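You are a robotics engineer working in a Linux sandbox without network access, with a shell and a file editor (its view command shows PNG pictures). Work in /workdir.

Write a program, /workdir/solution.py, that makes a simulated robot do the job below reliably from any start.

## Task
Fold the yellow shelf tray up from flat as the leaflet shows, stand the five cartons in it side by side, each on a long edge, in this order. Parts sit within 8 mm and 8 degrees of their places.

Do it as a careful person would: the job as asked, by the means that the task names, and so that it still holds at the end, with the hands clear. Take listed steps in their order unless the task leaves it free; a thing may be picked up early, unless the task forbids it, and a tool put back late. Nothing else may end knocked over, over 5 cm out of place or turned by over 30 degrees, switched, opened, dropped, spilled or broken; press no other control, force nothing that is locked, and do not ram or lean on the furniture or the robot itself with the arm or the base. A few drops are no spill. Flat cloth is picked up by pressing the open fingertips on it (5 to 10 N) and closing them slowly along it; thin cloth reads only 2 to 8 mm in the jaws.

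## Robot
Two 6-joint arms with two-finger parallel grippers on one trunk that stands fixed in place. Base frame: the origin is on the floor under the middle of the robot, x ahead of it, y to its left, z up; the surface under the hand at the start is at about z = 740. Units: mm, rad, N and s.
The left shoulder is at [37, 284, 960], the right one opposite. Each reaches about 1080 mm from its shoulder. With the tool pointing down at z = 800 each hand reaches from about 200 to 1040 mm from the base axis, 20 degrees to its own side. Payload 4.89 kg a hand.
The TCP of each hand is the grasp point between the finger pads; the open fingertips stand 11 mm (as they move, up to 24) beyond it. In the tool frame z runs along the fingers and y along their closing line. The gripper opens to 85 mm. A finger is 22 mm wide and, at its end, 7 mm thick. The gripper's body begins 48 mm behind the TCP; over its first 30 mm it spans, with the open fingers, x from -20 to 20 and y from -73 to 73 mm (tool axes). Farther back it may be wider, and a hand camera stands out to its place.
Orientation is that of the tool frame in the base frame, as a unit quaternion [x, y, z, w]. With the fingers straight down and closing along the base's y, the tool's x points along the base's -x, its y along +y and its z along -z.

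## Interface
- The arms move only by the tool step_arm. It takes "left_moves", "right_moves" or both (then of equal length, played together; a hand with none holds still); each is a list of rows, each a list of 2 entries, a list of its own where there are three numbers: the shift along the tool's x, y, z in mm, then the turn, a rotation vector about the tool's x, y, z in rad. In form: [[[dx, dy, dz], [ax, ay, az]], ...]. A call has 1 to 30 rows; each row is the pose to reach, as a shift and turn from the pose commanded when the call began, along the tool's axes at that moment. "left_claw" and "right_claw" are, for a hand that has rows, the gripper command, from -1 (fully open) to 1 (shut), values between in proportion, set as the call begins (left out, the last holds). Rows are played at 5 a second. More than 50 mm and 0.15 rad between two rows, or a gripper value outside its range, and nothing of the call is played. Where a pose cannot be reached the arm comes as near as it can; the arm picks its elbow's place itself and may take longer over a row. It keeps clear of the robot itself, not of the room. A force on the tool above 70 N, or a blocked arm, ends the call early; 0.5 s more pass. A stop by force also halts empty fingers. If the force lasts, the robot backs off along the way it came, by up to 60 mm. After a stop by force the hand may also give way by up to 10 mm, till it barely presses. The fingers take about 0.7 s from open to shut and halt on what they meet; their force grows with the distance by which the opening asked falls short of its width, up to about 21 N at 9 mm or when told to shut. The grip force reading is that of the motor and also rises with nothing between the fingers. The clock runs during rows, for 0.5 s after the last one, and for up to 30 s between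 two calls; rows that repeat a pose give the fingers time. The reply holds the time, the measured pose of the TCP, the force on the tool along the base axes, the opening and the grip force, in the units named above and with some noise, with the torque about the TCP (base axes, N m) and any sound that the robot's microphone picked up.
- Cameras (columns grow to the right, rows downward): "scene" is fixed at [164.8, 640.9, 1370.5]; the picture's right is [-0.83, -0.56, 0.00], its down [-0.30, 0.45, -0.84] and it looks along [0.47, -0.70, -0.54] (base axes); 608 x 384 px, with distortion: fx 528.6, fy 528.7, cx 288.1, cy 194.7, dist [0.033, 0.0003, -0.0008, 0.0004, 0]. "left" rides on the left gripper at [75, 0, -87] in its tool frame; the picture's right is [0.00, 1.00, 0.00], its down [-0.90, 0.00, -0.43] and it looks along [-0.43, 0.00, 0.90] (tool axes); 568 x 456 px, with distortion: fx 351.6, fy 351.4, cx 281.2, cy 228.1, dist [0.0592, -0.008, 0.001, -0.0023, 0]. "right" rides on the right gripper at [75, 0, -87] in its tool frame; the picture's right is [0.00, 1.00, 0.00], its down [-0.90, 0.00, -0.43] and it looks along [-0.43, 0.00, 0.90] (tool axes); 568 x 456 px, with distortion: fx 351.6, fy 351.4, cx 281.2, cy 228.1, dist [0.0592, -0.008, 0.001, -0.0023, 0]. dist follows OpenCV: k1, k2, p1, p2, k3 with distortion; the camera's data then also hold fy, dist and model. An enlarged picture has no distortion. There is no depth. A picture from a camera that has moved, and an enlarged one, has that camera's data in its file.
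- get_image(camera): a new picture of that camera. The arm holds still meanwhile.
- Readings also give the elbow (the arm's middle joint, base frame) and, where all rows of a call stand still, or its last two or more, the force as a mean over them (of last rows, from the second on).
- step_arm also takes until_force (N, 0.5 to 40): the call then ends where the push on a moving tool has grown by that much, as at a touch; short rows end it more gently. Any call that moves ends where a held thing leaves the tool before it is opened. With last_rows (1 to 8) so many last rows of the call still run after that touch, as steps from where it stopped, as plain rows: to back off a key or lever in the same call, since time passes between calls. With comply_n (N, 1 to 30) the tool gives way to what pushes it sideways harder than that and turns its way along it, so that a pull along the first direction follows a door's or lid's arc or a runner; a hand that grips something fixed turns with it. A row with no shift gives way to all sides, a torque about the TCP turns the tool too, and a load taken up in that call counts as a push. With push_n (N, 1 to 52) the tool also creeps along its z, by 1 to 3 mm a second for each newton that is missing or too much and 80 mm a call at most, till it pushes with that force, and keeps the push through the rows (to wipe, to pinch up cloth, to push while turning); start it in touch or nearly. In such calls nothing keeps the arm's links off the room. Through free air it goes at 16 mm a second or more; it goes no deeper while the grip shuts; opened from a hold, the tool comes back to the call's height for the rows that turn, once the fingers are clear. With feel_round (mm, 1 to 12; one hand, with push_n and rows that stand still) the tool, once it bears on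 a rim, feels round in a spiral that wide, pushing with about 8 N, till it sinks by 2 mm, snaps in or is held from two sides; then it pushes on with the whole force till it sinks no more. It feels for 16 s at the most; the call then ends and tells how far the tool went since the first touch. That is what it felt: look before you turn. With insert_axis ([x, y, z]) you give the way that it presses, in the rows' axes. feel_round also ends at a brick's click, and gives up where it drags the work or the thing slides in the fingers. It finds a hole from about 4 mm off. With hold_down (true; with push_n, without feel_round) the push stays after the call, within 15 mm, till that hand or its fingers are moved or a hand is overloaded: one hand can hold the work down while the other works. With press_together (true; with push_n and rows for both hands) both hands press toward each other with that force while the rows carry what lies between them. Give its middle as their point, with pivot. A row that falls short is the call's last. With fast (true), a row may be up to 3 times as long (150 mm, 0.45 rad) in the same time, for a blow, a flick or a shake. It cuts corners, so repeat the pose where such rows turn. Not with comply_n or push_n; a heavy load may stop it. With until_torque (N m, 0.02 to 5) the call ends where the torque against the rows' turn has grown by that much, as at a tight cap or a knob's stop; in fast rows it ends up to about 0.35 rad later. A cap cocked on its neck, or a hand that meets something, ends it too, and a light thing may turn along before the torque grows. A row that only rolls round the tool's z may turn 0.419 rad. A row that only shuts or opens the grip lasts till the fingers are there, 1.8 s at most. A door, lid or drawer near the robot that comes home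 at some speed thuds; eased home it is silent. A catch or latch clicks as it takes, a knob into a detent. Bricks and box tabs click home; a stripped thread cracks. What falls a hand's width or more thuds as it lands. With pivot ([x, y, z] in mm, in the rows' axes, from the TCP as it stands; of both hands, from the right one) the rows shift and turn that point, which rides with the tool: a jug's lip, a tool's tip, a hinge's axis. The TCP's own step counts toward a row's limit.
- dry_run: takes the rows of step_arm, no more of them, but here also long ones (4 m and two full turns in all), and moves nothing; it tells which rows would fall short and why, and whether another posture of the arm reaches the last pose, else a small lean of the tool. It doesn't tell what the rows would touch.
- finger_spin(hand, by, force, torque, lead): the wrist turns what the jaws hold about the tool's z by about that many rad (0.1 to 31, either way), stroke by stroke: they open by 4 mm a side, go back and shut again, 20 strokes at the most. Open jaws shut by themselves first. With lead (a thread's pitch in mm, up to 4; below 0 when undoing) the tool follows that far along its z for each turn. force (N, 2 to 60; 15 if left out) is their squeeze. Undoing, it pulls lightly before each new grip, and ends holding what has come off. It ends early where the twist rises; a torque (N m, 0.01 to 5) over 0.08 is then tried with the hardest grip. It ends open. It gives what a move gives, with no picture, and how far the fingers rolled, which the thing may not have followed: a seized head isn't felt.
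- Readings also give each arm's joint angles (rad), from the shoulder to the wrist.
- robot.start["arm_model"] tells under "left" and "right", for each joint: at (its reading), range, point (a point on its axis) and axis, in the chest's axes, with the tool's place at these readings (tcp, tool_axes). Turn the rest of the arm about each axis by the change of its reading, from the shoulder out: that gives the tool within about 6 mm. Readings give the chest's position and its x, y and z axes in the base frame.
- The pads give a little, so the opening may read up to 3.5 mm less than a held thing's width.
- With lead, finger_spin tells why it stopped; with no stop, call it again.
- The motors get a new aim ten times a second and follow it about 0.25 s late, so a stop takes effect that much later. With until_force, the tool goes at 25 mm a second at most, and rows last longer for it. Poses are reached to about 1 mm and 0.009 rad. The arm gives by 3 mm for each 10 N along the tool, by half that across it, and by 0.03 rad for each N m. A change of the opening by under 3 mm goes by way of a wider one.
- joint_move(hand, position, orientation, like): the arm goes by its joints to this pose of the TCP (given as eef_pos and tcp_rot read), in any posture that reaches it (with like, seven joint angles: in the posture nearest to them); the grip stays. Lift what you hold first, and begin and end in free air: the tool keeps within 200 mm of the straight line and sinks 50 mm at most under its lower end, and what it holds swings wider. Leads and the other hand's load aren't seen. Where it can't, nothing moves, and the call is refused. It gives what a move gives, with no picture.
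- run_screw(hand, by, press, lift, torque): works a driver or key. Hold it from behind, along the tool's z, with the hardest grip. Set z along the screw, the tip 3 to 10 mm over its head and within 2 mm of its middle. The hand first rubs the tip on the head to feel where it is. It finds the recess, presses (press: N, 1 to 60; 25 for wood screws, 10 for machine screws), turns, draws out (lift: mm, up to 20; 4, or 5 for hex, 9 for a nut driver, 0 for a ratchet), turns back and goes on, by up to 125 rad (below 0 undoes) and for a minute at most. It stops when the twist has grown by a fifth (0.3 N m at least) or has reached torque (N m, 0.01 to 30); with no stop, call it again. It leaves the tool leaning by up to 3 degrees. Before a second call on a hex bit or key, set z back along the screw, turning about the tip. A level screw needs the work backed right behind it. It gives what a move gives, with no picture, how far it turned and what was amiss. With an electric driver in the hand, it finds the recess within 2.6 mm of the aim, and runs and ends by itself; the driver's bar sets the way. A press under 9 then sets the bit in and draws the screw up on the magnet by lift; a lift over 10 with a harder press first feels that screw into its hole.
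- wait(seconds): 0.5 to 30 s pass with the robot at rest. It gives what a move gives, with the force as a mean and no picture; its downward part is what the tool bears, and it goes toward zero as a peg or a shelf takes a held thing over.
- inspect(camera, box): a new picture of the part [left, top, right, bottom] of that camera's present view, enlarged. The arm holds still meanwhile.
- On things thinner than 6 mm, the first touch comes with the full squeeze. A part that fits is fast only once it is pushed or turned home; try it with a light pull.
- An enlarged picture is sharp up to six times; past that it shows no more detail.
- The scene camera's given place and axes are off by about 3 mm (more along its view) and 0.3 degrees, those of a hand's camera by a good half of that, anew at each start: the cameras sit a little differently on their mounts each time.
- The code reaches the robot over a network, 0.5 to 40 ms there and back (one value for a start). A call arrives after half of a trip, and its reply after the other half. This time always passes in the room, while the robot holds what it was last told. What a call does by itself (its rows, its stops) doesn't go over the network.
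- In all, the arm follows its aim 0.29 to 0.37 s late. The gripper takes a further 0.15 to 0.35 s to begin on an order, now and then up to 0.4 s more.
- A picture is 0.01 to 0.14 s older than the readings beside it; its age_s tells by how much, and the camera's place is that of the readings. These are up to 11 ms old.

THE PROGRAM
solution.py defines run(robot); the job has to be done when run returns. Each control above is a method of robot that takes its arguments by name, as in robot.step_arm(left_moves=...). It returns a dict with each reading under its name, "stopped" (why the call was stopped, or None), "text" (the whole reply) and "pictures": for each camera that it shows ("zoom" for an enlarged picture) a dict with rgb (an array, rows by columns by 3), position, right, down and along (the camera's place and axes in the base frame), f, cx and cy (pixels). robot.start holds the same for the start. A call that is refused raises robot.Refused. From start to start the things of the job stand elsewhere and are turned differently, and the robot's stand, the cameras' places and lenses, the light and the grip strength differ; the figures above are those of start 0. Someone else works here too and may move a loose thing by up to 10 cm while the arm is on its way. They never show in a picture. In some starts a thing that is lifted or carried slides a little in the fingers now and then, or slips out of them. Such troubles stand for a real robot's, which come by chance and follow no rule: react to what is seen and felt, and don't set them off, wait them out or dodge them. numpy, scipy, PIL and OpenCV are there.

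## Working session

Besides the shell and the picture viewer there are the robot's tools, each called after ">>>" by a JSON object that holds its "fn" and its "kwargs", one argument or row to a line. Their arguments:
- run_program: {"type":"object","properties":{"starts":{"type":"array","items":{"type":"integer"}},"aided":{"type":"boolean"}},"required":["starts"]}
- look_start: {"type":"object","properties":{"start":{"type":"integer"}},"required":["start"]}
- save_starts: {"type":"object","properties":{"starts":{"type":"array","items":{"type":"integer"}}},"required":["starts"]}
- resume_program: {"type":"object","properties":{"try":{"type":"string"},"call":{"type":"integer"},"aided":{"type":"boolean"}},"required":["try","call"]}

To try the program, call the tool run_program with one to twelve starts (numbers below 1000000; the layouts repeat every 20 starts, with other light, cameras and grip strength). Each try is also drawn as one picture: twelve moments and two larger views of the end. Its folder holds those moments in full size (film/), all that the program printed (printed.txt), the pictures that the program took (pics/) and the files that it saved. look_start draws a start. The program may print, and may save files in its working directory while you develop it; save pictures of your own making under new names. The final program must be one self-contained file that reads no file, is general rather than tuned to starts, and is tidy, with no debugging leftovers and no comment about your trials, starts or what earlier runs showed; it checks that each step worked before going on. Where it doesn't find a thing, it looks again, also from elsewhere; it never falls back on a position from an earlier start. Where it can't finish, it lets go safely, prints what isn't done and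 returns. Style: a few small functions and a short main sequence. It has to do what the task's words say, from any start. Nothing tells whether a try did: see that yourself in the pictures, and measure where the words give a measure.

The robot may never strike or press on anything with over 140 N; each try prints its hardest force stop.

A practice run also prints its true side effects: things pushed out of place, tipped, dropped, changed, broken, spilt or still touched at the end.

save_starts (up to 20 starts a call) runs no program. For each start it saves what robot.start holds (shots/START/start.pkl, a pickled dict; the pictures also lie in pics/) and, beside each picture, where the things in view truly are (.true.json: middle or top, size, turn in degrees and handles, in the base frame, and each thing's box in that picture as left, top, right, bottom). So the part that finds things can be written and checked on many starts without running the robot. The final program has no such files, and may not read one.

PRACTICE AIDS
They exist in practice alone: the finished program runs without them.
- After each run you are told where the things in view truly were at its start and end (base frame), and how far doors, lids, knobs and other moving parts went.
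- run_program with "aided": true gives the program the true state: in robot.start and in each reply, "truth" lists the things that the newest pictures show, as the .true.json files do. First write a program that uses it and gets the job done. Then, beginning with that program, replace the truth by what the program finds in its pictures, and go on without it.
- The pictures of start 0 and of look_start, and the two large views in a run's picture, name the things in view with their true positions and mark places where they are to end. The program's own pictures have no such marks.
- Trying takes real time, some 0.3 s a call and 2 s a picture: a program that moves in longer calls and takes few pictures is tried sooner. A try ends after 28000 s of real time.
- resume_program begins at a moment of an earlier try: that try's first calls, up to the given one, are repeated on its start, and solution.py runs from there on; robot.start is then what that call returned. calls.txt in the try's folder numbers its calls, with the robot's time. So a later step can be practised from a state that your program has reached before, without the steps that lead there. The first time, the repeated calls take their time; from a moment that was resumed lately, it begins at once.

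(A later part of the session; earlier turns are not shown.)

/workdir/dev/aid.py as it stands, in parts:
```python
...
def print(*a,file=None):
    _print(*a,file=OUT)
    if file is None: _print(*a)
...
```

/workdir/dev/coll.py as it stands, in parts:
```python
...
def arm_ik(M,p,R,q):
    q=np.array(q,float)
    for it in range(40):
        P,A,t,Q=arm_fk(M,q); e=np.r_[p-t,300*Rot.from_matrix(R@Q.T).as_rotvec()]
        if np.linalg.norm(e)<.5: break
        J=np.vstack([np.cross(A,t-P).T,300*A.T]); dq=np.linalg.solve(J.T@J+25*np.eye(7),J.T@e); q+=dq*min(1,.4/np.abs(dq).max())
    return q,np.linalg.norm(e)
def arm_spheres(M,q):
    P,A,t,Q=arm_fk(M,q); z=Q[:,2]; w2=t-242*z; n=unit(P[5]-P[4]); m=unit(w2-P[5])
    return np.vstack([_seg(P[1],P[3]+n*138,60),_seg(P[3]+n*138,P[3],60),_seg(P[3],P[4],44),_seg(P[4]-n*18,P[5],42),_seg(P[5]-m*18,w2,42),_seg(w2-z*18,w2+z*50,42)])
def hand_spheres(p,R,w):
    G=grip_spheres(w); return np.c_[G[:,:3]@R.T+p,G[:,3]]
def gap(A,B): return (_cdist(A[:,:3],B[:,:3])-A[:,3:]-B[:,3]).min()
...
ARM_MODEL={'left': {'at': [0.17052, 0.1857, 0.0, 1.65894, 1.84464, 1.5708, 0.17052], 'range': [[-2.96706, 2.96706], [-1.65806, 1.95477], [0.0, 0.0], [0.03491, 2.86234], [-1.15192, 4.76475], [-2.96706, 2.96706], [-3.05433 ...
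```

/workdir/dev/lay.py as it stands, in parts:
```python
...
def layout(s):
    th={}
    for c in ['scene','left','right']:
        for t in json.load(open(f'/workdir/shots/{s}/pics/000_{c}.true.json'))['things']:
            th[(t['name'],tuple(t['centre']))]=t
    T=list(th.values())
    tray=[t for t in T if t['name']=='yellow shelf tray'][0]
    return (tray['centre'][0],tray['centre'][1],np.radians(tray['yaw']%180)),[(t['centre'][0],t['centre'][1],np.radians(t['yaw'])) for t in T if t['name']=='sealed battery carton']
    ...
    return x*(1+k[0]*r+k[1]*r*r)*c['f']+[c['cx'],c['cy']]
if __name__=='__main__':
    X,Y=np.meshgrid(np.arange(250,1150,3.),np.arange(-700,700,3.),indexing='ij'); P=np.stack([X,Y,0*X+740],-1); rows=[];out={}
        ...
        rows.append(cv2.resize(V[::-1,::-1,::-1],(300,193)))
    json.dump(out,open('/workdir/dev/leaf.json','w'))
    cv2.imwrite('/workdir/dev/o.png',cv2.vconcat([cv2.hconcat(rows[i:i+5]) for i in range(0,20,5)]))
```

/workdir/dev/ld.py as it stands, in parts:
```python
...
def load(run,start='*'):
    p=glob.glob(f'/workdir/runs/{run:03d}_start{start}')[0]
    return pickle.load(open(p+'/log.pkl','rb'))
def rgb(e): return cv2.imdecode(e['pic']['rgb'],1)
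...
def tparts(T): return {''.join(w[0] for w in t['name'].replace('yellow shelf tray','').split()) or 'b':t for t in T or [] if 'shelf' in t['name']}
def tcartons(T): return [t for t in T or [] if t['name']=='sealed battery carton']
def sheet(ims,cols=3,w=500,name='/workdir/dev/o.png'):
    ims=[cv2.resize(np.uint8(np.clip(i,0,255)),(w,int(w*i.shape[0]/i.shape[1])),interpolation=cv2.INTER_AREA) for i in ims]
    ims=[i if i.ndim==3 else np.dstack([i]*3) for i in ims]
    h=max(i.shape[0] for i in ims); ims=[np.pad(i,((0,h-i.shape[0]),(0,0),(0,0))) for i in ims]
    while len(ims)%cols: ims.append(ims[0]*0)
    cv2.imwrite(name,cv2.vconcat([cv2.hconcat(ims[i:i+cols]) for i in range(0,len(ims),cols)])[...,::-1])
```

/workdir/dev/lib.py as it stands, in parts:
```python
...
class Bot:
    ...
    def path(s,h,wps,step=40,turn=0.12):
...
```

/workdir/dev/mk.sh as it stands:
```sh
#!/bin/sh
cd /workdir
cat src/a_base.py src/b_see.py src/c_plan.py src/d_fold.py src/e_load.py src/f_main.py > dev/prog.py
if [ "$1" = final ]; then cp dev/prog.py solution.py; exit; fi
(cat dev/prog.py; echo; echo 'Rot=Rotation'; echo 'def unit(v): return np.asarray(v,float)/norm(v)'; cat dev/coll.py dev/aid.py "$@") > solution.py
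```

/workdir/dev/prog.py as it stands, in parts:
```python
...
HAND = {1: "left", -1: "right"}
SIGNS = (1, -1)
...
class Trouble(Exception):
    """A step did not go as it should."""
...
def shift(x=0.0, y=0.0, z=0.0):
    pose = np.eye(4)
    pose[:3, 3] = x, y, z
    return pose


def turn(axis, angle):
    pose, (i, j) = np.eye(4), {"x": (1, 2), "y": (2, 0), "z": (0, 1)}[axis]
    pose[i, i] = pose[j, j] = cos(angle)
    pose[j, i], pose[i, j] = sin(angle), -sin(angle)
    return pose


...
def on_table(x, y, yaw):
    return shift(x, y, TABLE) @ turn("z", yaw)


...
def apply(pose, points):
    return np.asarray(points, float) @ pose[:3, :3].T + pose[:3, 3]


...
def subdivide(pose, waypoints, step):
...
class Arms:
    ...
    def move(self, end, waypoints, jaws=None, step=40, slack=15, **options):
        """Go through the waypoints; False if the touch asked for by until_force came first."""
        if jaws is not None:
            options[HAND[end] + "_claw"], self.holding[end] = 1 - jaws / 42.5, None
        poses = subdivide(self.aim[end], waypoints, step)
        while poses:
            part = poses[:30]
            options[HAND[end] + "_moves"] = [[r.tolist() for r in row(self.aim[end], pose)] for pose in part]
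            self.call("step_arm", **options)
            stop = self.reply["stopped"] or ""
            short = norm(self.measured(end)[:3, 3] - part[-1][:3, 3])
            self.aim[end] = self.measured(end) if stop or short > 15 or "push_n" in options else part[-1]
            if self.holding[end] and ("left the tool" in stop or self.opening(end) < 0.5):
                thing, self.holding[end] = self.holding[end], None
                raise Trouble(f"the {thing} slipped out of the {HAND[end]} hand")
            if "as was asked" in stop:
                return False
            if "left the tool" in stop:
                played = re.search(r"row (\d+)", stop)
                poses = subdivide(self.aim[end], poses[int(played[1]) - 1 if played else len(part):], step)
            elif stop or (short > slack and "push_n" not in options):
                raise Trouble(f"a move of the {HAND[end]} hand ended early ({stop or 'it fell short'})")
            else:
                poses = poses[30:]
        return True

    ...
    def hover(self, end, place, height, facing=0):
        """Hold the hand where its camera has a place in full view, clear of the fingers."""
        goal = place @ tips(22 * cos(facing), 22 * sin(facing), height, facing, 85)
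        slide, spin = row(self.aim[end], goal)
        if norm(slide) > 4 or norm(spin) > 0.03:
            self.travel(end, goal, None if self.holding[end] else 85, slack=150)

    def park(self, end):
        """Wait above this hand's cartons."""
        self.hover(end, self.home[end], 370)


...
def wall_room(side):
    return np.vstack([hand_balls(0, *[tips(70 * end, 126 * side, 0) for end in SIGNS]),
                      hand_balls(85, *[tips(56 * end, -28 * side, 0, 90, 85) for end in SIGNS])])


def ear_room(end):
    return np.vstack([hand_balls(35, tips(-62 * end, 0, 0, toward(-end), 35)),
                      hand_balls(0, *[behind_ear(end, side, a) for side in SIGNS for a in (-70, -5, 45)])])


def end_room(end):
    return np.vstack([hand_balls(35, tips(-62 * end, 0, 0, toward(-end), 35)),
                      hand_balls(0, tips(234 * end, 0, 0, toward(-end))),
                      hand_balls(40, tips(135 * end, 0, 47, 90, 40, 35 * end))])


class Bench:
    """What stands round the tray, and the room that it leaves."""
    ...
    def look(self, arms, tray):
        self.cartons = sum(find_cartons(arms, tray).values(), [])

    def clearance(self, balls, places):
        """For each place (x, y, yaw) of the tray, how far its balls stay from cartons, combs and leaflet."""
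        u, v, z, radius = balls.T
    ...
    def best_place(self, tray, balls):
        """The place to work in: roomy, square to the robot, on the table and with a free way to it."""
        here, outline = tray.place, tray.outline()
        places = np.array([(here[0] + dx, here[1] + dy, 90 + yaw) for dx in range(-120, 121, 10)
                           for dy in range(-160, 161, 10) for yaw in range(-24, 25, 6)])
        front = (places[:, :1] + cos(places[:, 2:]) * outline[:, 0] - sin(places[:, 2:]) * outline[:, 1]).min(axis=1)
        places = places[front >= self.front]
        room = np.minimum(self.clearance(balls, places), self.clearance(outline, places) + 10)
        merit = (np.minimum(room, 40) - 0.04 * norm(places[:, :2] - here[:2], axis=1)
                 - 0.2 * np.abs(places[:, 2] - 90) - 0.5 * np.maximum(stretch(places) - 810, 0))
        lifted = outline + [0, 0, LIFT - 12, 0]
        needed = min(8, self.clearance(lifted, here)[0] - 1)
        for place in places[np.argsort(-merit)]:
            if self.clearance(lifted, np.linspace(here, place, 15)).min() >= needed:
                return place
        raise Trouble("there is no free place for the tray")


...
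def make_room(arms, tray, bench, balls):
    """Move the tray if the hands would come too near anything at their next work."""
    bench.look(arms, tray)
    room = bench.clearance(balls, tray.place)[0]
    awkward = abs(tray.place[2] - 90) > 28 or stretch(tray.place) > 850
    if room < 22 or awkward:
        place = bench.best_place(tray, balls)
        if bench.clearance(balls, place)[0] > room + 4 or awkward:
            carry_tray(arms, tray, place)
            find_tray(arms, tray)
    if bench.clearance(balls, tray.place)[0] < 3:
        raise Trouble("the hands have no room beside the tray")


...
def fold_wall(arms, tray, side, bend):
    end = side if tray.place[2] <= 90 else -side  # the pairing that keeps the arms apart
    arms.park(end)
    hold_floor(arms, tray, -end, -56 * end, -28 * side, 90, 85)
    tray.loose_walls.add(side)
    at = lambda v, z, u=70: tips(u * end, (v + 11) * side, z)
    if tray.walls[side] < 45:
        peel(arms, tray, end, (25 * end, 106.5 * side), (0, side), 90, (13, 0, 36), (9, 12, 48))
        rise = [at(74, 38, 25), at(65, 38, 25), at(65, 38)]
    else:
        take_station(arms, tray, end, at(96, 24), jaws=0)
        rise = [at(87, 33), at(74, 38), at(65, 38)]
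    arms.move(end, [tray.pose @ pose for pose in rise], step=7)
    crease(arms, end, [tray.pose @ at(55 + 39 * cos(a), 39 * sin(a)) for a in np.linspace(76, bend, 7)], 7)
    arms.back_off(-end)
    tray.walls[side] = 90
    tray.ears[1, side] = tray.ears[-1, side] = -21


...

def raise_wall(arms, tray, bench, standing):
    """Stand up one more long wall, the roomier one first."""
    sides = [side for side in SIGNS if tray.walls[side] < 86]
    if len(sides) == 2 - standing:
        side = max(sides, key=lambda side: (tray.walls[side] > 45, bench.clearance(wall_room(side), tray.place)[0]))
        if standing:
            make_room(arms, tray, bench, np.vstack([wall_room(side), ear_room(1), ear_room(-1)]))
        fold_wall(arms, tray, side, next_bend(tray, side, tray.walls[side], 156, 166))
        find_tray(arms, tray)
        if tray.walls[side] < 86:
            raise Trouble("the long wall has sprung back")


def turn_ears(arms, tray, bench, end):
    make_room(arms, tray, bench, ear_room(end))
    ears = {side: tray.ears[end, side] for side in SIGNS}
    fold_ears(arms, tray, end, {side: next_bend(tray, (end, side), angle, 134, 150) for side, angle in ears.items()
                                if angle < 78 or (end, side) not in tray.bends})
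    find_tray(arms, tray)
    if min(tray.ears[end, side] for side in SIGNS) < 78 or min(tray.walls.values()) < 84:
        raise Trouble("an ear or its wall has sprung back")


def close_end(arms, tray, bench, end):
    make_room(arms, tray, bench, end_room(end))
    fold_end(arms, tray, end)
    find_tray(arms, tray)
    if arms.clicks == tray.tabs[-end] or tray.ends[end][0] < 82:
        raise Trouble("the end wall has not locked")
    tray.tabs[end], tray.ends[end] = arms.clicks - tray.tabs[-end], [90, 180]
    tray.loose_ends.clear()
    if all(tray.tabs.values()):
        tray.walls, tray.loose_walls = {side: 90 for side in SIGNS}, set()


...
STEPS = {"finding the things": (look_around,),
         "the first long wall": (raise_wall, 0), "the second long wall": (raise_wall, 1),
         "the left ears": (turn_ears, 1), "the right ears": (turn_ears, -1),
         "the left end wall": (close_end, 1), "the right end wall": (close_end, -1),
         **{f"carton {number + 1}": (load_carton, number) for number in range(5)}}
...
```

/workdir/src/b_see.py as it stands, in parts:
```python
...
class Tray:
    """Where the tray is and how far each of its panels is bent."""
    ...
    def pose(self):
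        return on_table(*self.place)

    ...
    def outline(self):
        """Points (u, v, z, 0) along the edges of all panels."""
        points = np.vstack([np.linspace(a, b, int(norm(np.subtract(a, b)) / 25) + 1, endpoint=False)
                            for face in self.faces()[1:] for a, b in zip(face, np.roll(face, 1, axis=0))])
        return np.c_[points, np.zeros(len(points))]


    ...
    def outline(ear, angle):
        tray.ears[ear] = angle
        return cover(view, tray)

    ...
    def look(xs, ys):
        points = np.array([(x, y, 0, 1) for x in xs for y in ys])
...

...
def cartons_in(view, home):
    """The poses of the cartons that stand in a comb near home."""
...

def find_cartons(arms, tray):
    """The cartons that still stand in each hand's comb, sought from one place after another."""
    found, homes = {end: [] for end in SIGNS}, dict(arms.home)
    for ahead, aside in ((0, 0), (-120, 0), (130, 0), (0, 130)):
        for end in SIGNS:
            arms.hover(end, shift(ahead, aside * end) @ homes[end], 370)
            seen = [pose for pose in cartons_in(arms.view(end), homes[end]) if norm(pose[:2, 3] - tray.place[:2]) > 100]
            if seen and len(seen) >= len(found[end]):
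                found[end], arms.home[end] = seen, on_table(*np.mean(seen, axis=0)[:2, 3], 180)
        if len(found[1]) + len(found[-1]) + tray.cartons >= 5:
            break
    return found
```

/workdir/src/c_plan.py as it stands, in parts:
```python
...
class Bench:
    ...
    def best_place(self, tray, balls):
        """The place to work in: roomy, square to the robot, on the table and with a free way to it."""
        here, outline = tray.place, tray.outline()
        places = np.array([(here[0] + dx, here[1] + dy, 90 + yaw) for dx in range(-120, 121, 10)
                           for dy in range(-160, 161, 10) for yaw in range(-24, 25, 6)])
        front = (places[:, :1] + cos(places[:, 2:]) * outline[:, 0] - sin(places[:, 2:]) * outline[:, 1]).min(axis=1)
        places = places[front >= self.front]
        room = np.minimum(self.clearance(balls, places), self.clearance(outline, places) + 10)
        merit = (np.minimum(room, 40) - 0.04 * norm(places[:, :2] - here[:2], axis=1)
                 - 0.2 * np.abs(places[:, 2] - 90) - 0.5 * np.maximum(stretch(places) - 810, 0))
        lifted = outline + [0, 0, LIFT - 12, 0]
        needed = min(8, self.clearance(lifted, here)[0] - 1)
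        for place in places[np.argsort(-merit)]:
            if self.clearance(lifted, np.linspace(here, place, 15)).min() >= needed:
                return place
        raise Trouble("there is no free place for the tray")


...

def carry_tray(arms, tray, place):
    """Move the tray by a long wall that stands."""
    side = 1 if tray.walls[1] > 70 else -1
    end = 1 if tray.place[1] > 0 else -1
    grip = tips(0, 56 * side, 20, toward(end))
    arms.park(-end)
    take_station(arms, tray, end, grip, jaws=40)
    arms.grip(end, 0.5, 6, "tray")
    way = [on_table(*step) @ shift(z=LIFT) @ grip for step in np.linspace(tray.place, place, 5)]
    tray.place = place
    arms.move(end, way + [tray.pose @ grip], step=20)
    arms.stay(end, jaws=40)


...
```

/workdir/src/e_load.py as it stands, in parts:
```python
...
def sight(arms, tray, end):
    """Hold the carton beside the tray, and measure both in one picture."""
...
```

View /workdir/dev/o.png

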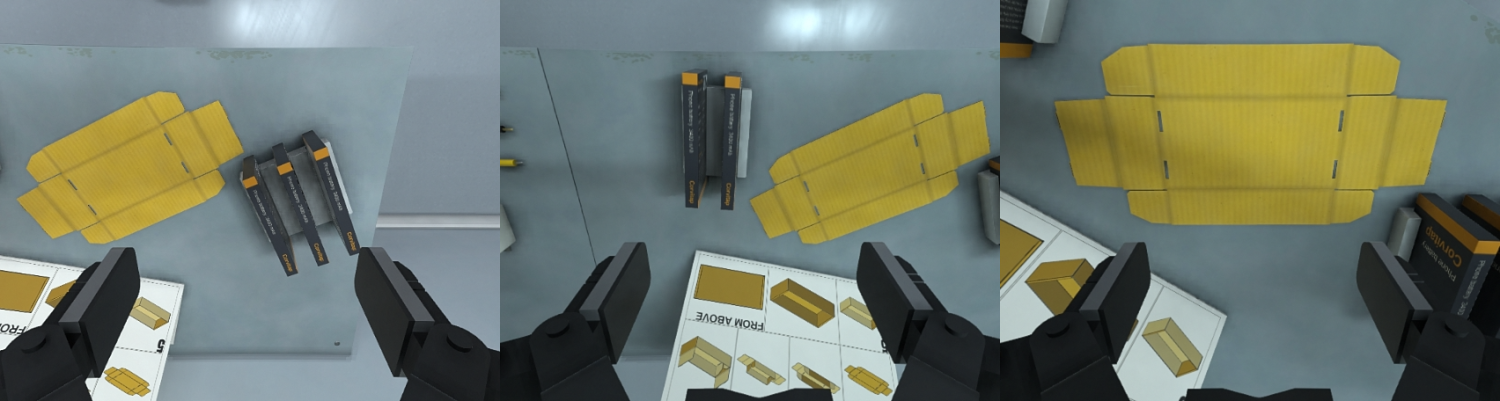

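```bash
cd /workdir/dev; cut -c1-220 coll.py; cat leaf.json | cut -c1-900; python - <<'E'
from lay import *
for s in range(20):
    t,c=layout(s); print(s,np.round([t[0],t[1],np.degrees(t[2])]),len(c),[(int(a),int(b),int(np.degrees(y))) for a,b,y in c])
E
```

```text
from scipy.spatial.distance import cdist as _cdist
def _seg(a,b,r,step=None):
    a,b=np.array(a,float),np.array(b,float); n=max(2,int(np.linalg.norm(b-a)/(step or r*.7))+2)
    return np.c_[np.linspace(a,b,n),np.full(n,r)]
_G={}
def grip_spheres(w):
    w=int(round(min(max(w,0),85)/5)*5)
    if w in _G: return _G[w]
    a=np.arcsin((w/2-5.7)/57.5); Fp=np.array([13.2+57.5*np.sin(a),-77.5+57.5*np.cos(a)]); Cp=Fp+[18,-6.5]
    d=np.radians(40)-a; K=np.array([30.6+31.5*np.cos(d)+3.76*np.sin(d),-83.5+31.5*np.sin(d)-3.76*np.cos(d)])
    tip=Fp[1]+44.3; S=[]
    for s in (1,-1):
        for x in (-7.5,0,7.5):
            S.append(_seg((x,s*(w/2+3.5),tip-3.5),(x,s*(w/2+3.5),tip-36),3.7,4))
            S.append(_seg((x*.6,s*(w/2+9),tip-10),(x*.6,s*(w/2+9),tip-40),4.2,4))
            for A,B in ((Fp,Cp),(Cp,K),(K,(30.6,-83.5))): S.append(_seg((x,s*A[0],A[1]),(x,s*B[0],B[1]),6.5,6))
            S.append(_seg((x*1.75,s*Fp[0],Fp[1]),(x*1.75,s*13.2,-77.5),6.5,6))
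        S.append(_seg((0,s*10,-62),(0,s*30,-95),13))
        S.append(_seg((-44,s*7,-94),(-44,s*7,-110),13))
    S+= [_seg((0,0,-130),(0,0,-200),39,12),np.array([[81,0,-99,20.]]),_seg((40,0,-122),(70,0,-108),7)]
    S+= [np.array([[27*np.cos(t),27*np.sin(t),-113,12] for t in np.arange(0,6.28,.5)])]
    _G[w]=np.vstack(S); return _G[w]
def arm_fk(M,q):
    T=np.eye(4); P=[];A=[]
    for i in range(7):
        p=T[:3,:3]@M['point'][i]+T[:3,3]; a=T[:3,:3]@M['axis'][i]; P.append(p);A.append(a)
        if i==2: continue
        R=Rot.from_rotvec(a*(q[i]-M['at'][i])).as_matrix(); D=np.eye(4); D[:3,:3]=R; D[:3,3]=p-R@p; T=D@T
    o=np.array([0,0,960.])
    return np.array(P)+o,np.array(A),T[:3,:3]@M['tcp']+T[:3,3]+o,T[:3,:3]@np.array(M['tool_axes']).T
def arm_ik(M,p,R,q):
    q=np.array(q,float)
    for it in range(40):
        P,A,t,Q=arm_fk(M,q); e=np.r_[p-t,300*Rot.from_matrix(R@Q.T).as_rotvec()]
        if np.linalg.norm(e)<.5: break
        J=np.vstack([np.cross(A,t-P).T,300*A.T]); dq=np.linalg.solve(J.T@J+25*np.eye(7),J.T@e); q+=dq*min(1,.4/np.abs(dq).max())
    return q,np.linalg.norm(e)
def arm_spheres(M,q):
    P,A,t,Q=arm_fk(M,q); z=Q[:,2]; w2=t-242*z; n=unit(P[5]-P[4]); m=unit(w2-P[5])
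    return np.vstack([_seg(P[1],P[3]+n*138,60),_seg(P[3]+n*138,P[3],60),_seg(P[3],P[4],44),_seg(P[4]-n*18,P[5],42),_seg(P[5]-m*18,w2,42),_seg(w2-z*18,w2+z*50,42)])
def hand_spheres(p,R,w):
    G=grip_spheres(w); return np.c_[G[:,:3]@R.T+p,G[:,3]]
def gap(A,B): return (_cdist(A[:,:3],B[:,:3])-A[:,3:]-B[:,3]).min()
def guard(b,paths,claws):
    M=b.r.start['arm_model'] if 'arm_model' in b.r.start else ARM_MODEL
    q={h:b.last[h+'_joint angles'] for h in M}; worst=(1e9,)
    for i in range(len(next(iter(paths.values())))):
        S={}
        for h in M:
            p,R=paths[h][i] if h in paths else b.cmd[h]
            q[h],_=arm_ik(M[h],p,R,q[h])
            w=(1-claws[h])*42.5 if h in claws else b.last[h+'_grip_width']
            S[h]=(hand_spheres(p,R,w),arm_spheres(M[h],q[h]))
        g=gap(S['left'][0],S['right'][0]); a=min(gap(np.vstack(S['left']),S['right'][1]),gap(S['left'][1],S['right'][0]))
        worst=min(worst,(min(g,a),round(g),round(a),i))
    if worst[0]<12: print('CLOSE hand/arm/row',worst[1:])
    if worst[0]<2: raise RuntimeError('hands would meet')
ARM_MODEL={'left': {'at': [0.17052, 0.1857, 0.0, 1.65894, 1.84464, 1.5708, 0.17052], 'range': [[-2.96706, 2.96706], [-1.65806, 1.95477], [0.0, 0.0], [0.03491, 2.86234], [-1.15192, 4.76475], [-2.96706, 2.96706], [-3.05433
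{"0": [-0.07999999999999974, 747.3056], "1": [-0.06999999999999973, 701.2464], "2": [0.23000000000000054, 846.6828], "3": [0.17000000000000048, 704.1096], "4": [-0.04999999999999971, 790.25], "5": [-0.029999999999999694, 840.052], "6": [0.0800000000000004, 761.6232], "7": [3.3306690738754696e-16, 957.9999999999999], "8": [0.17000000000000048, 770.3784], "9": [0.13000000000000045, 777.4136], "10": [3.3306690738754696e-16, 889.0], "11": [0.23000000000000054, 783.2027999999999], "12": [0.04000000000000037, 944.48], "13": [-0.35, 785.747], "14": [0.04000000000000037, 856.0448], "15": [-0.04999999999999971, 793.394], "16": [0.11000000000000043, 780.7908], "17": [-0.09999999999999976, 770.1], "18": [-0.09999999999999976, 745.8], "19": [-0.11999999999999977, 850.24]}
0 [591. -39. 103.] 5 [(718, 324, -33), (688, 277, -33), (657, 230, -33), (648, -410, -2), (646, -466, -2)]
1 [479. -46.  95.] 5 [(538, 449, 24), (561, 398, 24), (584, 346, 24), (603, -286, 20), (622, -339, 20)]
2 [605.  -3. 115.] 5 [(612, 362, 23), (634, 311, 23), (656, 259, 23), (518, -248, -4), (514, -304, -4)]
3 [548.   3.  54.] 5 [(423, 397, 9), (432, 342, 9), (440, 286, 9), (455, -357, -33), (424, -404, -33)]
4 [ 586. -168.  126.] 5 [(656, 187, -38), (621, 143, -38), (587, 98, -38), (540, -420, -13), (528, -475, -13)]
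5 [653.  11.  64.] 5 [(710, 418, 23), (731, 366, 23), (753, 315, 23), (632, -310, -12), (621, -365, -12)]
6 [589.   5.  49.] 5 [(569, 473, -31), (540, 425, -31), (512, 377, -31), (566, -245, 3), (569, -301, 3)]
7 [706. -24.  89.] 5 [(794, 347, -8), (786, 292, -8), (779, 236, -8), (663, -314, -35), (631, -360, -35)]
8 [519.  55.  43.] 5 [(537, 418, 14), (551, 364, 14), (565, 310, 14), (600, -229, -8), (593, -284, -8)]
9 [583. -76.  42.] 5 [(625, 379, -33), (594, 332, -33), (564, 285, -33), (573, -288, 22), (594, -339, 22)]
10 [ 652. -161.   61.] 5 [(671, 312, 29), (699, 264, 29), (726, 215, 29), (695, -379, 8), (703, -435, 8)]
11 [616. 107.  65.] 5 [(621, 473, 9), (630, 418, 9), (638, 362, 9), (527, -165, -10), (518, -220, -10)]
12 [766. -43.  39.] 5 [(717, 303, 9), (727, 247, 9), (736, 192, 9), (742, -390, -27), (716, -440, -27)]
13 [568. -68.  63.] 5 [(579, 384, 23), (601, 333, 23), (623, 281, 23), (621, -357, -32), (591, -404, -32)]
14 [674. -13.  47.] 5 [(611, 400, 24), (634, 348, 24), (657, 297, 24), (642, -295, -1), (642, -351, -1)]
15 [569.  -9. 112.] 5 [(575, 358, -22), (554, 306, -22), (534, 253, -22), (603, -290, 39), (639, -334, 39)]
16 [572.  64.  64.] 5 [(658, 436, 1), (659, 380, 1), (661, 324, 1), (513, -209, 17), (530, -263, 17)]
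17 [ 561. -139.   57.] 5 [(552, 326, 17), (568, 273, 17), (584, 219, 17), (613, -361, 25), (636, -412, 25)]
18 [532. -80.  82.] 5 [(542, 323, 25), (565, 272, 25), (589, 221, 25), (558, -383, 11), (568, -438, 11)]
19 [615. -15. 114.] 5 [(634, 376, 35), (666, 330, 35), (698, 285, 35), (519, -304, 13), (531, -358, 13)]
```

```bash
cd /workdir; python - <<'E'
p='src/b_see.py'; s=open(p).read()
old=s[s.index('def find_cartons'):]
new='''def find_cartons(arms, tray):
    """The cartons that still stand in each hand's comb, sought from one place after another."""
    found, homes = {end: [] for end in SIGNS}, dict(arms.home)
    for ahead, aside in ((0, 0), (-110, 0), (-210, 0), (130, 0), (0, 130), (-170, 130), (0, -110)):
        for end in SIGNS:
            centre, part = (arms.home[end], 0.25) if found[end] else (homes[end], 1)
            arms.hover(end, shift(part * ahead, part * aside * end) @ centre, 370)
            seen = [pose for pose in cartons_in(arms.view(end), centre) if norm(pose[:2, 3] - tray.place[:2]) > 100]
            if seen and len(seen) >= len(found[end]):
                found[end], arms.home[end] = seen, on_table(*np.mean(seen, axis=0)[:2, 3], 180)
        if len(found[1]) + len(found[-1]) + tray.cartons >= 5:
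            break
    return found
'''
s=s.replace(old,new); open(p,'w').write(s)
p='src/c_plan.py'; s=open(p).read()
s=s.replace('''        self.cartons = sum(find_cartons(arms, tray).values(), [])
''','''        self.cartons = sum(find_cartons(arms, tray).values(), [])
        if len(self.cartons) < 5:
            raise Trouble("not all cartons were found")
''').replace("range(-24, 25, 6)","range(-36, 37, 6)")
s=s.replace('''    bench.look(arms, tray)
    room = bench.clearance(balls, tray.place)[0]
    awkward = abs(tray.place[2] - 90) > 28 or''','''    room = bench.clearance(balls, tray.place)[0]
    awkward = abs(tray.place[2] - 90) > 39 or''')
open(p,'w').write(s)
p='src/d_fold.py'; s=open(p).read()
s=s.replace('''    end = side if tray.place[2] <= 90 else -side  # the pairing that keeps the arms apart
''','''    bearing = np.degrees(np.arctan2(tray.place[1], tray.place[0]))
    end = side if tray.place[2] - bearing <= 90 else -side  # the pairing that keeps the arms apart
''')
open(p,'w').write(s)
p='src/f_main.py'; s=open(p).read()
s=s.replace('''    if len(sides) == 2 - standing:
        side = max(sides, key=lambda side: (tray.walls[side] > 45, bench.clearance(wall_room(side), tray.place)[0]))
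        if standing:
            make_room(arms, tray, bench, np.vstack([wall_room(side), ear_room(1), ear_room(-1)]))
''','''    if len(sides) == 2 - standing:
        bench.look(arms, tray)
        side = max(sides, key=lambda side: (tray.walls[side] > 45, bench.clearance(wall_room(side), tray.place)[0]))
        make_room(arms, tray, bench, wall_room(side))
''')
s=s.replace('''    make_room(arms, tray, bench, ear_room(end))
''','''    bench.look(arms, tray)
    make_room(arms, tray, bench, ear_room(end))
''')
s=s.replace('''def close_end(arms, tray, bench, end):
    make_room(arms, tray, bench, end_room(end))
''','''def close_end(arms, tray, bench):
    """Fold and lock one more end wall, the roomier one first."""
    bench.look(arms, tray)
    end = max((end for end in SIGNS if not tray.tabs[end]),
              key=lambda end: (end in tray.loose_ends, bench.clearance(end_room(end), tray.place)[0]))
    make_room(arms, tray, bench, end_room(end))
''').replace('''"the left end wall": (close_end, 1), "the right end wall": (close_end, -1),''','''"the first end wall": (close_end,), "the second end wall": (close_end,),''')
open(p,'w').write(s)
p='src/c_plan.py'; s=open(p).read()
s=s.replace("    if room < 22 or awkward:","    if (room < 22 or awkward) and max(tray.walls.values()) > 70:")
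open(p,'w').write(s)
E
dev/mk.sh; cat > dev/dry.py <<'E'
import sys,json; sys.path.insert(0,'/workdir/dev')
import prog; from prog import *
from lay import layout
Rot=Rotation
def unit(v): return np.asarray(v,float)/norm(v)
exec(open('/workdir/dev/coll.py').read())
M={h:{k:np.array(v) for k,v in m.items()} for h,m in ARM_MODEL.items()}
LEAF=json.load(open('/workdir/dev/leaf.json')); LEAF['13']=[0.1,790]
class Fake(Arms):
    def __init__(s,cartons,leaf):
        s.q={1:np.array([0.171,0.185,0,1.658,1.845,1.571,0.171]),-1:np.array([0.129,-0.03,0,1.765,1.735,1.571,0.129])}
        s.aim={1:shift(585,193,1030)@turn('y',180),-1:shift(512,-226,1079)@turn('y',180)}; s.w={1:85,-1:85}; s.clicks=0
        s.home={e:on_table(*np.mean([c[:2,3] for c in cs],0),180) for e,cs in cartons.items()}; s.holding={1:None,-1:None}
        s.b=Bench(); s.b.leaflet=leaf; s.b.cartons=sum(cartons.values(),[]); s.worst={}
    def measured(s,end): return s.aim[end]
    def opening(s,end): return s.w[end] or 6.5
    def call(s,*a,**k): pass
    def view(s,end): pass
    def grip(s,end,a,b,thing): s.w[end]=0; s.holding[end]=thing
    def move(s,end,way,jaws=None,step=40,slack=15,**o):
        if jaws is not None: s.w[end]=jaws; s.holding[end]=None
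        if 'until_force' in o and step==2.5: way=[shift(z=-8)@s.aim[end]]
        O=s.aim[-end]; oh=hand_spheres(O[:3,3],O[:3,:3],s.w[-end]); oa=arm_spheres(M[HAND[-end]],s.q[-end])
        P=subdivide(s.aim[end],way,30); f=sys._getframe(1); names=[]
        while f and f.f_code.co_name not in('raise_wall','turn_ears','close_end','one'): names.append(f.f_code.co_name); f=f.f_back
        for T in P[::-3][::-1]:
            s.q[end],e=arm_ik(M[HAND[end]],T[:3,3],T[:3,:3],s.q[end]); h=hand_spheres(T[:3,3],T[:3,:3],s.w[end])[::2]; m=arm_spheres(M[HAND[end]],s.q[end])
            R=M[HAND[end]]['range']; lim=np.degrees(np.delete(np.minimum(s.q[end]-R[:,0],R[:,1]-s.q[end]),2).min())
            vals=dict(hand=gap(h,oh[::2]),arm=min(gap(np.vstack([h,m]),oa),gap(m,oh[::2])),bench=s.b.clearance(np.vstack([h,m])-[0,0,740,0],np.zeros(3))[0],ik=-e,lim=lim)
            for k,v in vals.items():
                if v<s.worst.get(k,(1e9,))[0]: s.worst[k]=(round(v),names[-1][:11] if names else '',s.tag)
        s.aim[end]=P[-1]; return 'until_force' not in o
def fake_find(arms,tray):
    end=1 if tray.place[1]>0 else -1
    arms.park(-end); arms.hover(end,tray.pose,260,facing=90)
prog.find_tray=fake_find; prog.check_tray=lambda *a:None; Bench.look=lambda *a:None
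_lock=prog.lock_end
def lock(arms,*a): _lock(arms,*a); arms.clicks+=2
prog.lock_end=lock
_carry=prog.carry_tray
def carry(arms,tray,place): arms.moves.append((arms.tag,*map(int,place))); _carry(arms,tray,place)
prog.carry_tray=carry
def one(s,dx=(0,0,0)):
    t,cs=layout(s); C=[shift(x,y,855)@turn('z',np.degrees(a)+180) for x,y,a in cs]
    arms=Fake({1:C[:3],-1:C[3:]},LEAF[str(s)][::-1]); b=arms.b; tray=Tray(); tray.place=np.array([t[0],t[1],np.degrees(t[2])])+dx; arms.moves=[]; arms.tag=0
    b.front=min([apply(tray.pose,tray.outline()[:,:3])[:,0].min()]+[c[0,3]-90 for c in b.cartons])-10
    err=''
    for arms.tag,k in enumerate(list(STEPS)[1:7]):
        try: STEPS[k][0](arms,tray,b,*STEPS[k][1:])
        except Trouble as e: err=f'{k}: {e}'; break
    W=arms.worst
    print(s,*[f'{k}{W[k]}' for k,t in (('hand',6),('arm',20),('bench',15),('ik',-1),('lim',5)) if W[k][0]<t],arms.moves,err,flush=True)
if __name__=='__main__':
    from multiprocessing import Pool
    Pool(2).map(one,[int(a) for a in sys.argv[1:]] or range(20),1)
E
cd dev; time OMP_NUM_THREADS=1 python dry.py
```

```text
0 [(1, 551, -39, 90)] 
1 [(5, 449, -16, 90)] 
3 [(1, 498, 3, 90), (5, 508, -47, 90)] 
2 [(2, 625, -43, 114), (3, 705, 17, 66), (4, 735, -23, 78), (5, 715, 17, 90)] 
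4 arm(-8, 'fold_ears', 2) [(2, 576, -198, 126), (3, 576, -118, 126)] 
5 [(2, 653, 11, 90), (5, 613, -39, 90)] 
6 [(1, 559, 35, 90), (4, 549, 35, 102), (5, 549, 105, 90)] 
7 [(4, 706, -34, 108), (5, 676, -94, 90)] 
8 [(1, 439, 25, 84), (3, 409, 45, 96), (4, 379, 5, 90)] 
9 [(1, 523, -6, 90), (4, 483, -26, 90), (5, 483, 24, 90)] 
10 [(3, 592, -101, 90), (4, 552, -111, 90), (5, 552, -61, 90)] 
12 [(1, 676, -93, 90), (4, 716, -93, 60), (5, 726, -23, 90)] 
11 [(2, 666, 87, 90), (3, 666, 97, 66), (4, 576, 77, 120), (5, 636, 147, 96)] 
13 [(3, 568, -38, 90), (4, 648, -58, 90), (5, 668, -28, 90)] 
14 [(1, 654, -13, 90), (4, 724, -23, 90), (5, 714, 47, 90)] 
15 [(2, 489, -29, 90), (5, 489, -79, 90)] 
16 [(2, 492, 64, 90), (4, 532, 84, 108), (5, 502, 134, 90)] 
17 [(1, 541, -89, 90), (4, 471, -79, 90), (5, 451, -139, 90)] 
18 [(4, 542, -80, 66)] 
19 [(2, 665, -35, 96), (3, 695, -25, 84), (4, 715, -45, 84), (5, 725, -25, 90)] 
real	0m32.467s
user	0m49.061s
sys	0m9.811s
```

```bash
cd /workdir; python - <<'E'
p='src/c_plan.py'; s=open(p).read()
s=s.replace('''        places = places[front >= self.front]
''','''        places = places[(front >= self.front) & (np.abs(skew(places)) < 36)]
''')
s=s.replace('''def carry_tray''','''def skew(place):
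    """How far the tray is turned from square to the line of sight."""
    return place[..., 2] - 90 - np.degrees(np.arctan2(place[..., 1], place[..., 0]))


def carry_tray''')
s=s.replace("awkward = abs(tray.place[2] - 90) > 39 or","awkward = abs(skew(tray.place)) > 39 or").replace("room < 22","room < 15")
open(p,'w').write(s)
p='src/d_fold.py'; s=open(p).read()
s=s.replace('''    bearing = np.degrees(np.arctan2(tray.place[1], tray.place[0]))
    end = side if tray.place[2] - bearing <= 90 else''','''    end = side if skew(tray.place) <= 0 else''')
open(p,'w').write(s)
E
dev/mk.sh; cd dev; sed -i "s/('arm',20),('bench',15)/('arm',30),('bench',18)/" dry.py; OMP_NUM_THREADS=1 python dry.py
```

```text
1 [(5, 449, -16, 90)] 
0 [(1, 551, -39, 90)] 
3 [(1, 498, 3, 90), (5, 508, -47, 90)] 
2 [(2, 625, -43, 114), (3, 705, 17, 66), (5, 715, 27, 90)] 
5 [] 
4 [(1, 566, -158, 108), (2, 486, -148, 90), (4, 526, -148, 108), (5, 486, -58, 90)] 
6 [(1, 559, 35, 90), (4, 489, 35, 90), (5, 489, 95, 90)] 
7 [(4, 696, -24, 108), (5, 676, -94, 90)] 
8 [(1, 439, 25, 84), (3, 409, 45, 96), (5, 399, 45, 90)] 
9 [(1, 523, -6, 90), (4, 483, -26, 90), (5, 483, 24, 90)] 
10 [(3, 592, -101, 90), (4, 552, -111, 90)] 
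11 arm(27, 'fold_ears', 3) bench(17, 'fold_end', 4) [(2, 666, 87, 90), (3, 666, 97, 66), (5, 646, 137, 96)] 
12 [(1, 676, -93, 90), (4, 716, -93, 60), (5, 726, -23, 90)] 
13 [(3, 568, -38, 90), (4, 648, -58, 90), (5, 668, -28, 90)] 
14 [(1, 654, -13, 90), (4, 724, -23, 90), (5, 714, 47, 90)] 
15 [(2, 489, -29, 90), (5, 489, -79, 90)] 
16 [(4, 692, 64, 90), (5, 672, -26, 90)] 
18 bench(16, 'fold_end', 4) [(5, 572, -140, 90)] 
17 [(3, 531, -89, 90), (4, 471, -79, 90), (5, 451, -139, 90)] 
19 bench(15, 'fold_ears', 3) [(2, 665, -35, 96), (4, 725, -25, 90)] 
```

```bash
cd /workdir; grep -n "raise_end\|roll_inner" runs/038_start43/trace.txt | sed 's/\/fold_end//; s/\/close_end//; s/\/persist//' | cut -c1-130 | head -26; grep "ends\|held" runs/038_start45/dev.txt | cut -c1-150 | sed -n 7,32p
```

```text
158:494 left travel/take_station/peel/raise_end p=[508.6 235.  101.1] f=[-0.2, -0.3, -0.2] w=0.0 c=0 g=30.9
159:497 left take_station/peel/raise_end p=[507.  234.2  31.9] f=[-0.2, -0.4, 0.1] w=0.0 c=0 g=30.7
160:498 left touch_down/peel/raise_end p=[506.2 234.   31.6] f=[-0.9, -0.5, -0.8] w=0.0 c=0 g=30.9
161:500 left peel/raise_end p=[506.3 226.8  31.2] f=[-0.1, 0.4, 3.1] w=0.0 c=0 g=30.6
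162:501 left lift_edge/peel/raise_end p=[506.4 215.   30.3] f=[-0.4, 0.0, -0.8] w=0.0 c=0 g=31.3
163:506 left lift_edge/peel/raise_end p=[506.5 159.6  71. ] f=[0.1, -0.2, 0.8] w=0.0 c=0 g=30.5
164:510 left back_off/peel/raise_end p=[507.4 189.7  63.3] f=[0.0, 0.2, 0.0] w=0.0 c=0 g=31.0
165:512 left peel/raise_end p=[503.7 226.1  33.3] f=[0.7, 0.5, 0.4] w=0.0 c=0 g=31.0
166:514 left lift_edge/peel/raise_end p=[503.8 217.6  33.7] f=[0.4, 0.2, 0.8] w=0.0 c=0 g=31.0
167:518 left lift_edge/peel/raise_end p=[503.8 183.4  51.5] f=[-0.2, -0.1, -0.7] w=0.0 c=0 g=31.0
168:530 left raise_end p=[506.1 121.6  86.4] f=[1.0, 0.7, 0.5] w=0.0 c=0 g=30.8
169:532 left roll_inner_wall p=[506.8 140.9  84.8] f=[0.0, -1.1, -1.0] w=40.1 c=0 g=0.1
170:536 left roll_inner_wall p=[506.5  91.6  47.2] f=[-0.3, -0.6, 0.7] w=40.1 c=0 g=0.0
195:604 left travel/take_station/peel/raise_end p=[503.9 234.  103.2] f=[0.6, 0.5, 0.5] w=0.0 c=0 g=29.3
196:607 left take_station/peel/raise_end p=[508.2 229.7  31.8] f=[1.2, -0.2, -0.7] w=0.0 c=0 g=29.3
197:609 left touch_down/peel/raise_end p=[508.1 230.3  24. ] f=[0.4, -0.2, -0.1] w=0.0 c=0 g=29.5
198:610 left peel/raise_end p=[508.5 226.6  24. ] f=[-2.9, 9.2, 3.7] w=0.0 c=0 g=31.0
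199:612 left lift_edge/peel/raise_end p=[508.5 226.7  23.9] f=[-3.4, 6.2, 3.4] w=0.0 c=0 g=30.6
200:616 left lift_edge/peel/raise_end p=[508.6 211.8  63.6] f=[-1.1, 1.1, 2.2] w=0.0 c=0 g=30.8
201:621 left back_off/peel/raise_end p=[509.1 241.3  56.3] f=[-0.1, 0.4, -0.4] w=0.0 c=0 g=29.2
202:622 left peel/raise_end p=[508.4 225.2  30. ] f=[2.8, 8.4, 9.6] w=0.0 c=0 g=31.2
203:624 left lift_edge/peel/raise_end p=[508.4 225.2  30. ] f=[1.9, 5.6, 10.7] w=0.0 c=0 g=30.5
204:629 left lift_edge/peel/raise_end p=[507.  220.1  44.2] f=[0.2, 3.2, 1.3] w=0.0 c=0 g=31.0
205:640 left raise_end p=[507.4 118.3  87.1] f=[0.3, 0.4, 1.5] w=0.0 c=0 g=28.8
206:642 left roll_inner_wall p=[506.3 137.1  84.4] f=[0.5, 0.2, 1.4] w=40.0 c=0 g=0.2
207:647 left roll_inner_wall p=[506.6  89.3  47. ] f=[1.2, 1.8, 2.8] w=40.3 c=0 g=1.2
411 tray [591.5 -18.5  90. ] err [1.5 1.5 0.4] walls [90.5 90.8] ends [0. 0. 0. 0.] ears [91, 89, 91, 90] clicks 0 | bw=92 fw=90 lbe=91 lfe=91 rbe=91 
501 tray [592.8 -18.3  90.3] err [1.8 0.7 0.3] walls [91.5 88.5] ends [ 88. 180.   0.   0.] ears [91, 89, 93, 91] clicks 2 | bw=89 fw=90 lbe=90 lfe=90
533 tray [612.   38.7  90. ] err [1.  0.7 0.2] walls [92.5 88.5] ends [ 90. 180.   0.   0.] ears [91, 89, 90, 93] clicks 2 | bw=89 fw=91 lbe=90 lfe=90
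619 tray [613.   38.   89.8] err [1.  1.  0.3] walls [92.5 88.5] ends [ 90. 180.  89. 180.] ears [91, 89, 90, 93] clicks 4 | bw=89 fw=91 lfe=90 liw=91
  held [ 2.4 -1.4] slid [ 1.2 -0.  -6.1] pitch -1.0 0.96 true-est [ 1.3  1.3 -0.4] tilt 1 vs 0.9
  held [ 2.4 -1.4] slid [  1.   -0.  -10.1] pitch -1.4 0.98 true-est [0.9 1.3 0.1] tilt 1 vs 0.6
  held [ 2.4 -1.4] slid [  1.1  -0.  -10.1] pitch -1.3 0.96 true-est [ 1.1  1.7 -0.5] tilt 0 vs 0.1
678 tray [616.8  38.2  89.3] err [ 0.8  1.2 -0.2] walls [90 90] ends [ 90 180  90 180] ears [91, 89, 90, 93] clicks 4 | bw=89 fw=91 lfe=90 liw=91 low=
  held [-0.1 -0.8] slid [ 1.8  0.  -0.2] pitch -0.2 0.94 true-est [0.9 0.3 0.3] tilt 0 vs 0.3
  held [-0.1 -0.8] slid [ 1.8 -0.  -0.2] pitch -0.1 0.98 true-est [0.8 1.4 1.2] tilt 0 vs 0.3
  held [-0.1 -0.8] slid [ 1.6  0.  -0. ] pitch -0.1 0.96 true-est [0.7 0.9 0.6] tilt 0 vs 0.4
732 tray [617.5  38.2  89.5] err [0.5 1.2 0.3] walls [90 90] ends [ 90 180  90 180] ears [91, 89, 90, 93] clicks 4 | bw=89 fw=91 lfe=90 liw=91 low=90 
  held [ 3.3 -0.7] slid [ 1.5  0.  -0.3] pitch -0.1 0.98 true-est [1.3 0.3 0.4] tilt 1 vs 0.2
  held [ 3.3 -0.7] slid [1.4 0.  0.1] pitch 0.1 0.98 true-est [0.4 0.2 0.1] tilt 1 vs 0.1
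  held [ 3.3 -0.7] slid [ 1.7  0.  -0.2] pitch 0.1 0.98 true-est [ 1.2  0.7 -0.1] tilt 1 vs 0.1
786 tray [619.3  38.5  89.2] err [1.3 0.5 0.3] walls [90 90] ends [ 90 180  90 180] ears [91, 89, 90, 93] clicks 4 | bw=89 fw=91 lfe=90 liw=91 low=90 
  held [ 1.7 -3.9] slid [ 0.4  0.  -0. ] pitch 0.3 0.89 true-est [-0.1  4.4  1.4] tilt 1 vs 0.3
  held [ 1.7 -3.9] slid [ 0.9  0.  -0.3] pitch 0.3 0.89 true-est [-0.8  4.4  1.6] tilt 1 vs 0.4
  held [ 1.7 -3.9] slid [ 0.8  0.  -0.3] pitch 0.2 0.93 true-est [0.1 4.2 1.9] tilt 1 vs 0.3
839 tray [619.5  39.2  89.4] err [1.5 1.2 0.5] walls [90 90] ends [ 90 180  90 180] ears [91, 89, 90, 93] clicks 4 | bw=89 fw=91 lfe=90 liw=91 low=90 
  held [ 1.3 -3.5] slid [ 1.2  0.  -0.7] pitch 0.2 0.93 true-est [0.2 4.6 0.8] tilt 2 vs 0.3
  held [ 1.3 -3.5] slid [ 0.6  0.  -0.4] pitch 0.3 0.93 true-est [0.8 4.5 0.9] tilt 1 vs 0.2
  held [ 1.3 -3.5] slid [ 0.9  0.  -0.1] pitch 0.2 0.88 true-est [0.7 3.9 0.3] tilt 1 vs 0.3
892 tray [619.   39.2  89.4] err [1.  1.2 0.5] walls [90 90] ends [ 90 180  90 180] ears [91, 89, 90, 93] clicks 4 | bw=89 fw=91 lfe=90 liw=91 low=90 
  held [ 1.3 -3.5] slid [0.7 0.  0.1] pitch 0.1 0.94 true-est [0.1 3.5 0.1] tilt 1 vs 0.1
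  held [ 1.3 -3.5] slid [ 0.9 -0.  -0.4] pitch 0.3 0.85 true-est [-0.2  3.8  0.7] tilt 1 vs 0.1
```

```bash
cd /workdir/dev; grep "stand_carton" ../runs/038_start45/trace.txt | tail -14 | cut -c1-150; cat > t2.py <<'E'
from ld import *
L=load(38,45); E=[e for e in L if e['label'] in('stand_carton','sight') and e['tray']['cartons']==4]; ims=[]
for e in E:
    P=tparts(e['truth']); print(e['label'],round(e['clock']),e['tray']['place'],{k:(P[k]['centre'],P[k].get('now'),P[k].get('yaw')) for k in P if k in('b','fw','bw')},[(c['centre'],c['yaw'],c['tilt']) for c in sorted(tcartons(e['truth']),key=lambda c:c['centre'][0])[:2]])
    if e['label']!='sight': ims.append(rgb(e))
sheet(ims[:4],2,640)
E
python t2.py
```

```text
861 right travel/sight/sight/stand_carton p=[498.4  77.3 248.5] f=[2.0, -0.1, -0.5] w=20.4 c=4 g=26.8
868 right stand_carton/load_carton/persist/run p=[562.9  46.4 183.1] f=[-0.2, 0.2, -1.0] w=20.4 c=4 g=26.4
874 right stand_carton/load_carton/persist/run p=[578.7  48.7 174.7] f=[-0.1, -0.6, -1.7] w=20.2 c=4 g=26.8
876 right stand_carton/load_carton/persist/run p=[578.6  48.7 164.5] f=[0.5, -0.2, -0.4] w=20.2 c=4 g=26.7
900 right travel/sight/sight/stand_carton p=[490.9  78.8 247.4] f=[0.2, -0.4, -0.5] w=20.2 c=4 g=26.8
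908 right stand_carton/load_carton/persist/run p=[567.4  48.1 180.3] f=[-0.2, -0.1, -0.8] w=20.2 c=4 g=27.0
914 right stand_carton/load_carton/persist/run p=[579.6  50.5 175.7] f=[0.3, -0.1, -0.6] w=20.2 c=4 g=26.9
915 right stand_carton/load_carton/persist/run p=[578.8  50.8 166.1] f=[-1.1, 0.0, -0.9] w=20.2 c=4 g=26.8
939 right travel/sight/sight/stand_carton p=[490.1  78.8 250. ] f=[0.1, -0.2, -0.2] w=20.2 c=4 g=26.7
945 right stand_carton/load_carton/persist/run p=[566.6  43.6 180.5] f=[0.0, 0.4, -1.2] w=20.2 c=4 g=26.7
951 right stand_carton/load_carton/persist/run p=[579.7  45.4 175.1] f=[-0.4, -0.2, -1.0] w=20.2 c=4 g=26.4
954 right stand_carton/load_carton/persist/run p=[579.5  44.8 138.3] f=[-0.2, 0.2, -1.2] w=20.2 c=4 g=26.7
960 right stand_carton/load_carton/persist p=[579.4  44.8 138.3] f=[0.1, -0.4, 0.4] w=24.9 c=4 g=0.0
962 right stand_carton/load_carton/persist p=[580.4  46.6 188.2] f=[-0.1, 0.1, -0.1] w=24.9 c=4 g=0.0
sight 861 [619.5  39.2  89.4] {'b': ([618.0, 38.0, 741.0], None, -91.0), 'fw': ([563.0, 39.0, 767.0], 90.8, None), 'bw': ([674.0, 37.0, 767.0], 88.7, None)} [([497.0, 70.0, 930.0], -91.0, 2), ([598.0, 40.0, 796.0], -91.0, 0)]
stand_carton 868 [620.3  38.7  89.4] {'b': ([618.0, 38.0, 741.0], None, -91.0), 'fw': ([563.0, 39.0, 767.0], 90.8, None), 'bw': ([674.0, 37.0, 767.0], 88.7, None)} [([562.0, 39.0, 865.0], -91.0, 1), ([598.0, 40.0, 796.0], -91.0, 0)]
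stand_carton 876 [620.3  38.7  89.4] {'b': ([618.0, 38.0, 741.0], None, -91.0), 'fw': ([563.0, 39.0, 767.0], 90.8, None), 'bw': ([674.0, 37.0, 767.0], 88.7, None)} [([578.0, 42.0, 846.0], -91.0, 1), ([599.0, 40.0, 797.0], -91.0, 1)]
sight 900 [619.   39.2  89.4] {'b': ([618.0, 38.0, 741.0], None, -91.0), 'fw': ([563.0, 39.0, 767.0], 90.8, None), 'bw': ([674.0, 37.0, 767.0], 88.7, None)} [([491.0, 71.0, 929.0], -90.0, 1), ([598.0, 40.0, 796.0], -91.0, 0)]
stand_carton 908 [620.5  38.5  89.4] {'b': ([618.0, 38.0, 741.0], None, -91.0), 'fw': ([563.0, 39.0, 767.0], 90.8, None), 'bw': ([674.0, 37.0, 767.0], 88.7, None)} [([567.0, 40.0, 862.0], -91.0, 1), ([598.0, 40.0, 796.0], -91.0, 0)]
stand_carton 915 [620.5  38.5  89.4] {'b': ([618.0, 38.0, 741.0], None, -91.0), 'fw': ([563.0, 39.0, 767.0], 90.8, None), 'bw': ([674.0, 37.0, 767.0], 88.7, None)} [([578.0, 43.0, 848.0], -90.0, 1), ([599.0, 40.0, 797.0], -91.0, 0)]
sight 939 [619.  39.  89.] {'b': ([618.0, 38.0, 741.0], None, -91.0), 'fw': ([563.0, 39.0, 767.0], 90.8, None), 'bw': ([674.0, 37.0, 767.0], 88.7, None)} [([490.0, 71.0, 932.0], -90.0, 1), ([599.0, 40.0, 796.0], -91.0, 0)]
stand_carton 945 [620.5  38.7  89.4] {'b': ([618.0, 38.0, 741.0], None, -91.0), 'fw': ([563.0, 39.0, 767.0], 90.8, None), 'bw': ([674.0, 37.0, 767.0], 88.7, None)} [([566.0, 36.0, 862.0], -90.0, 1), ([599.0, 40.0, 796.0], -91.0, 0)]
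stand_carton 954 [620.5  38.7  89.4] {'b': ([618.0, 38.0, 741.0], None, -91.0), 'fw': ([564.0, 39.0, 767.0], 90.8, None), 'bw': ([674.0, 37.0, 767.0], 88.7, None)} [([579.0, 37.0, 820.0], -90.0, 1), ([600.0, 39.0, 796.0], -90.0, 0)]
```

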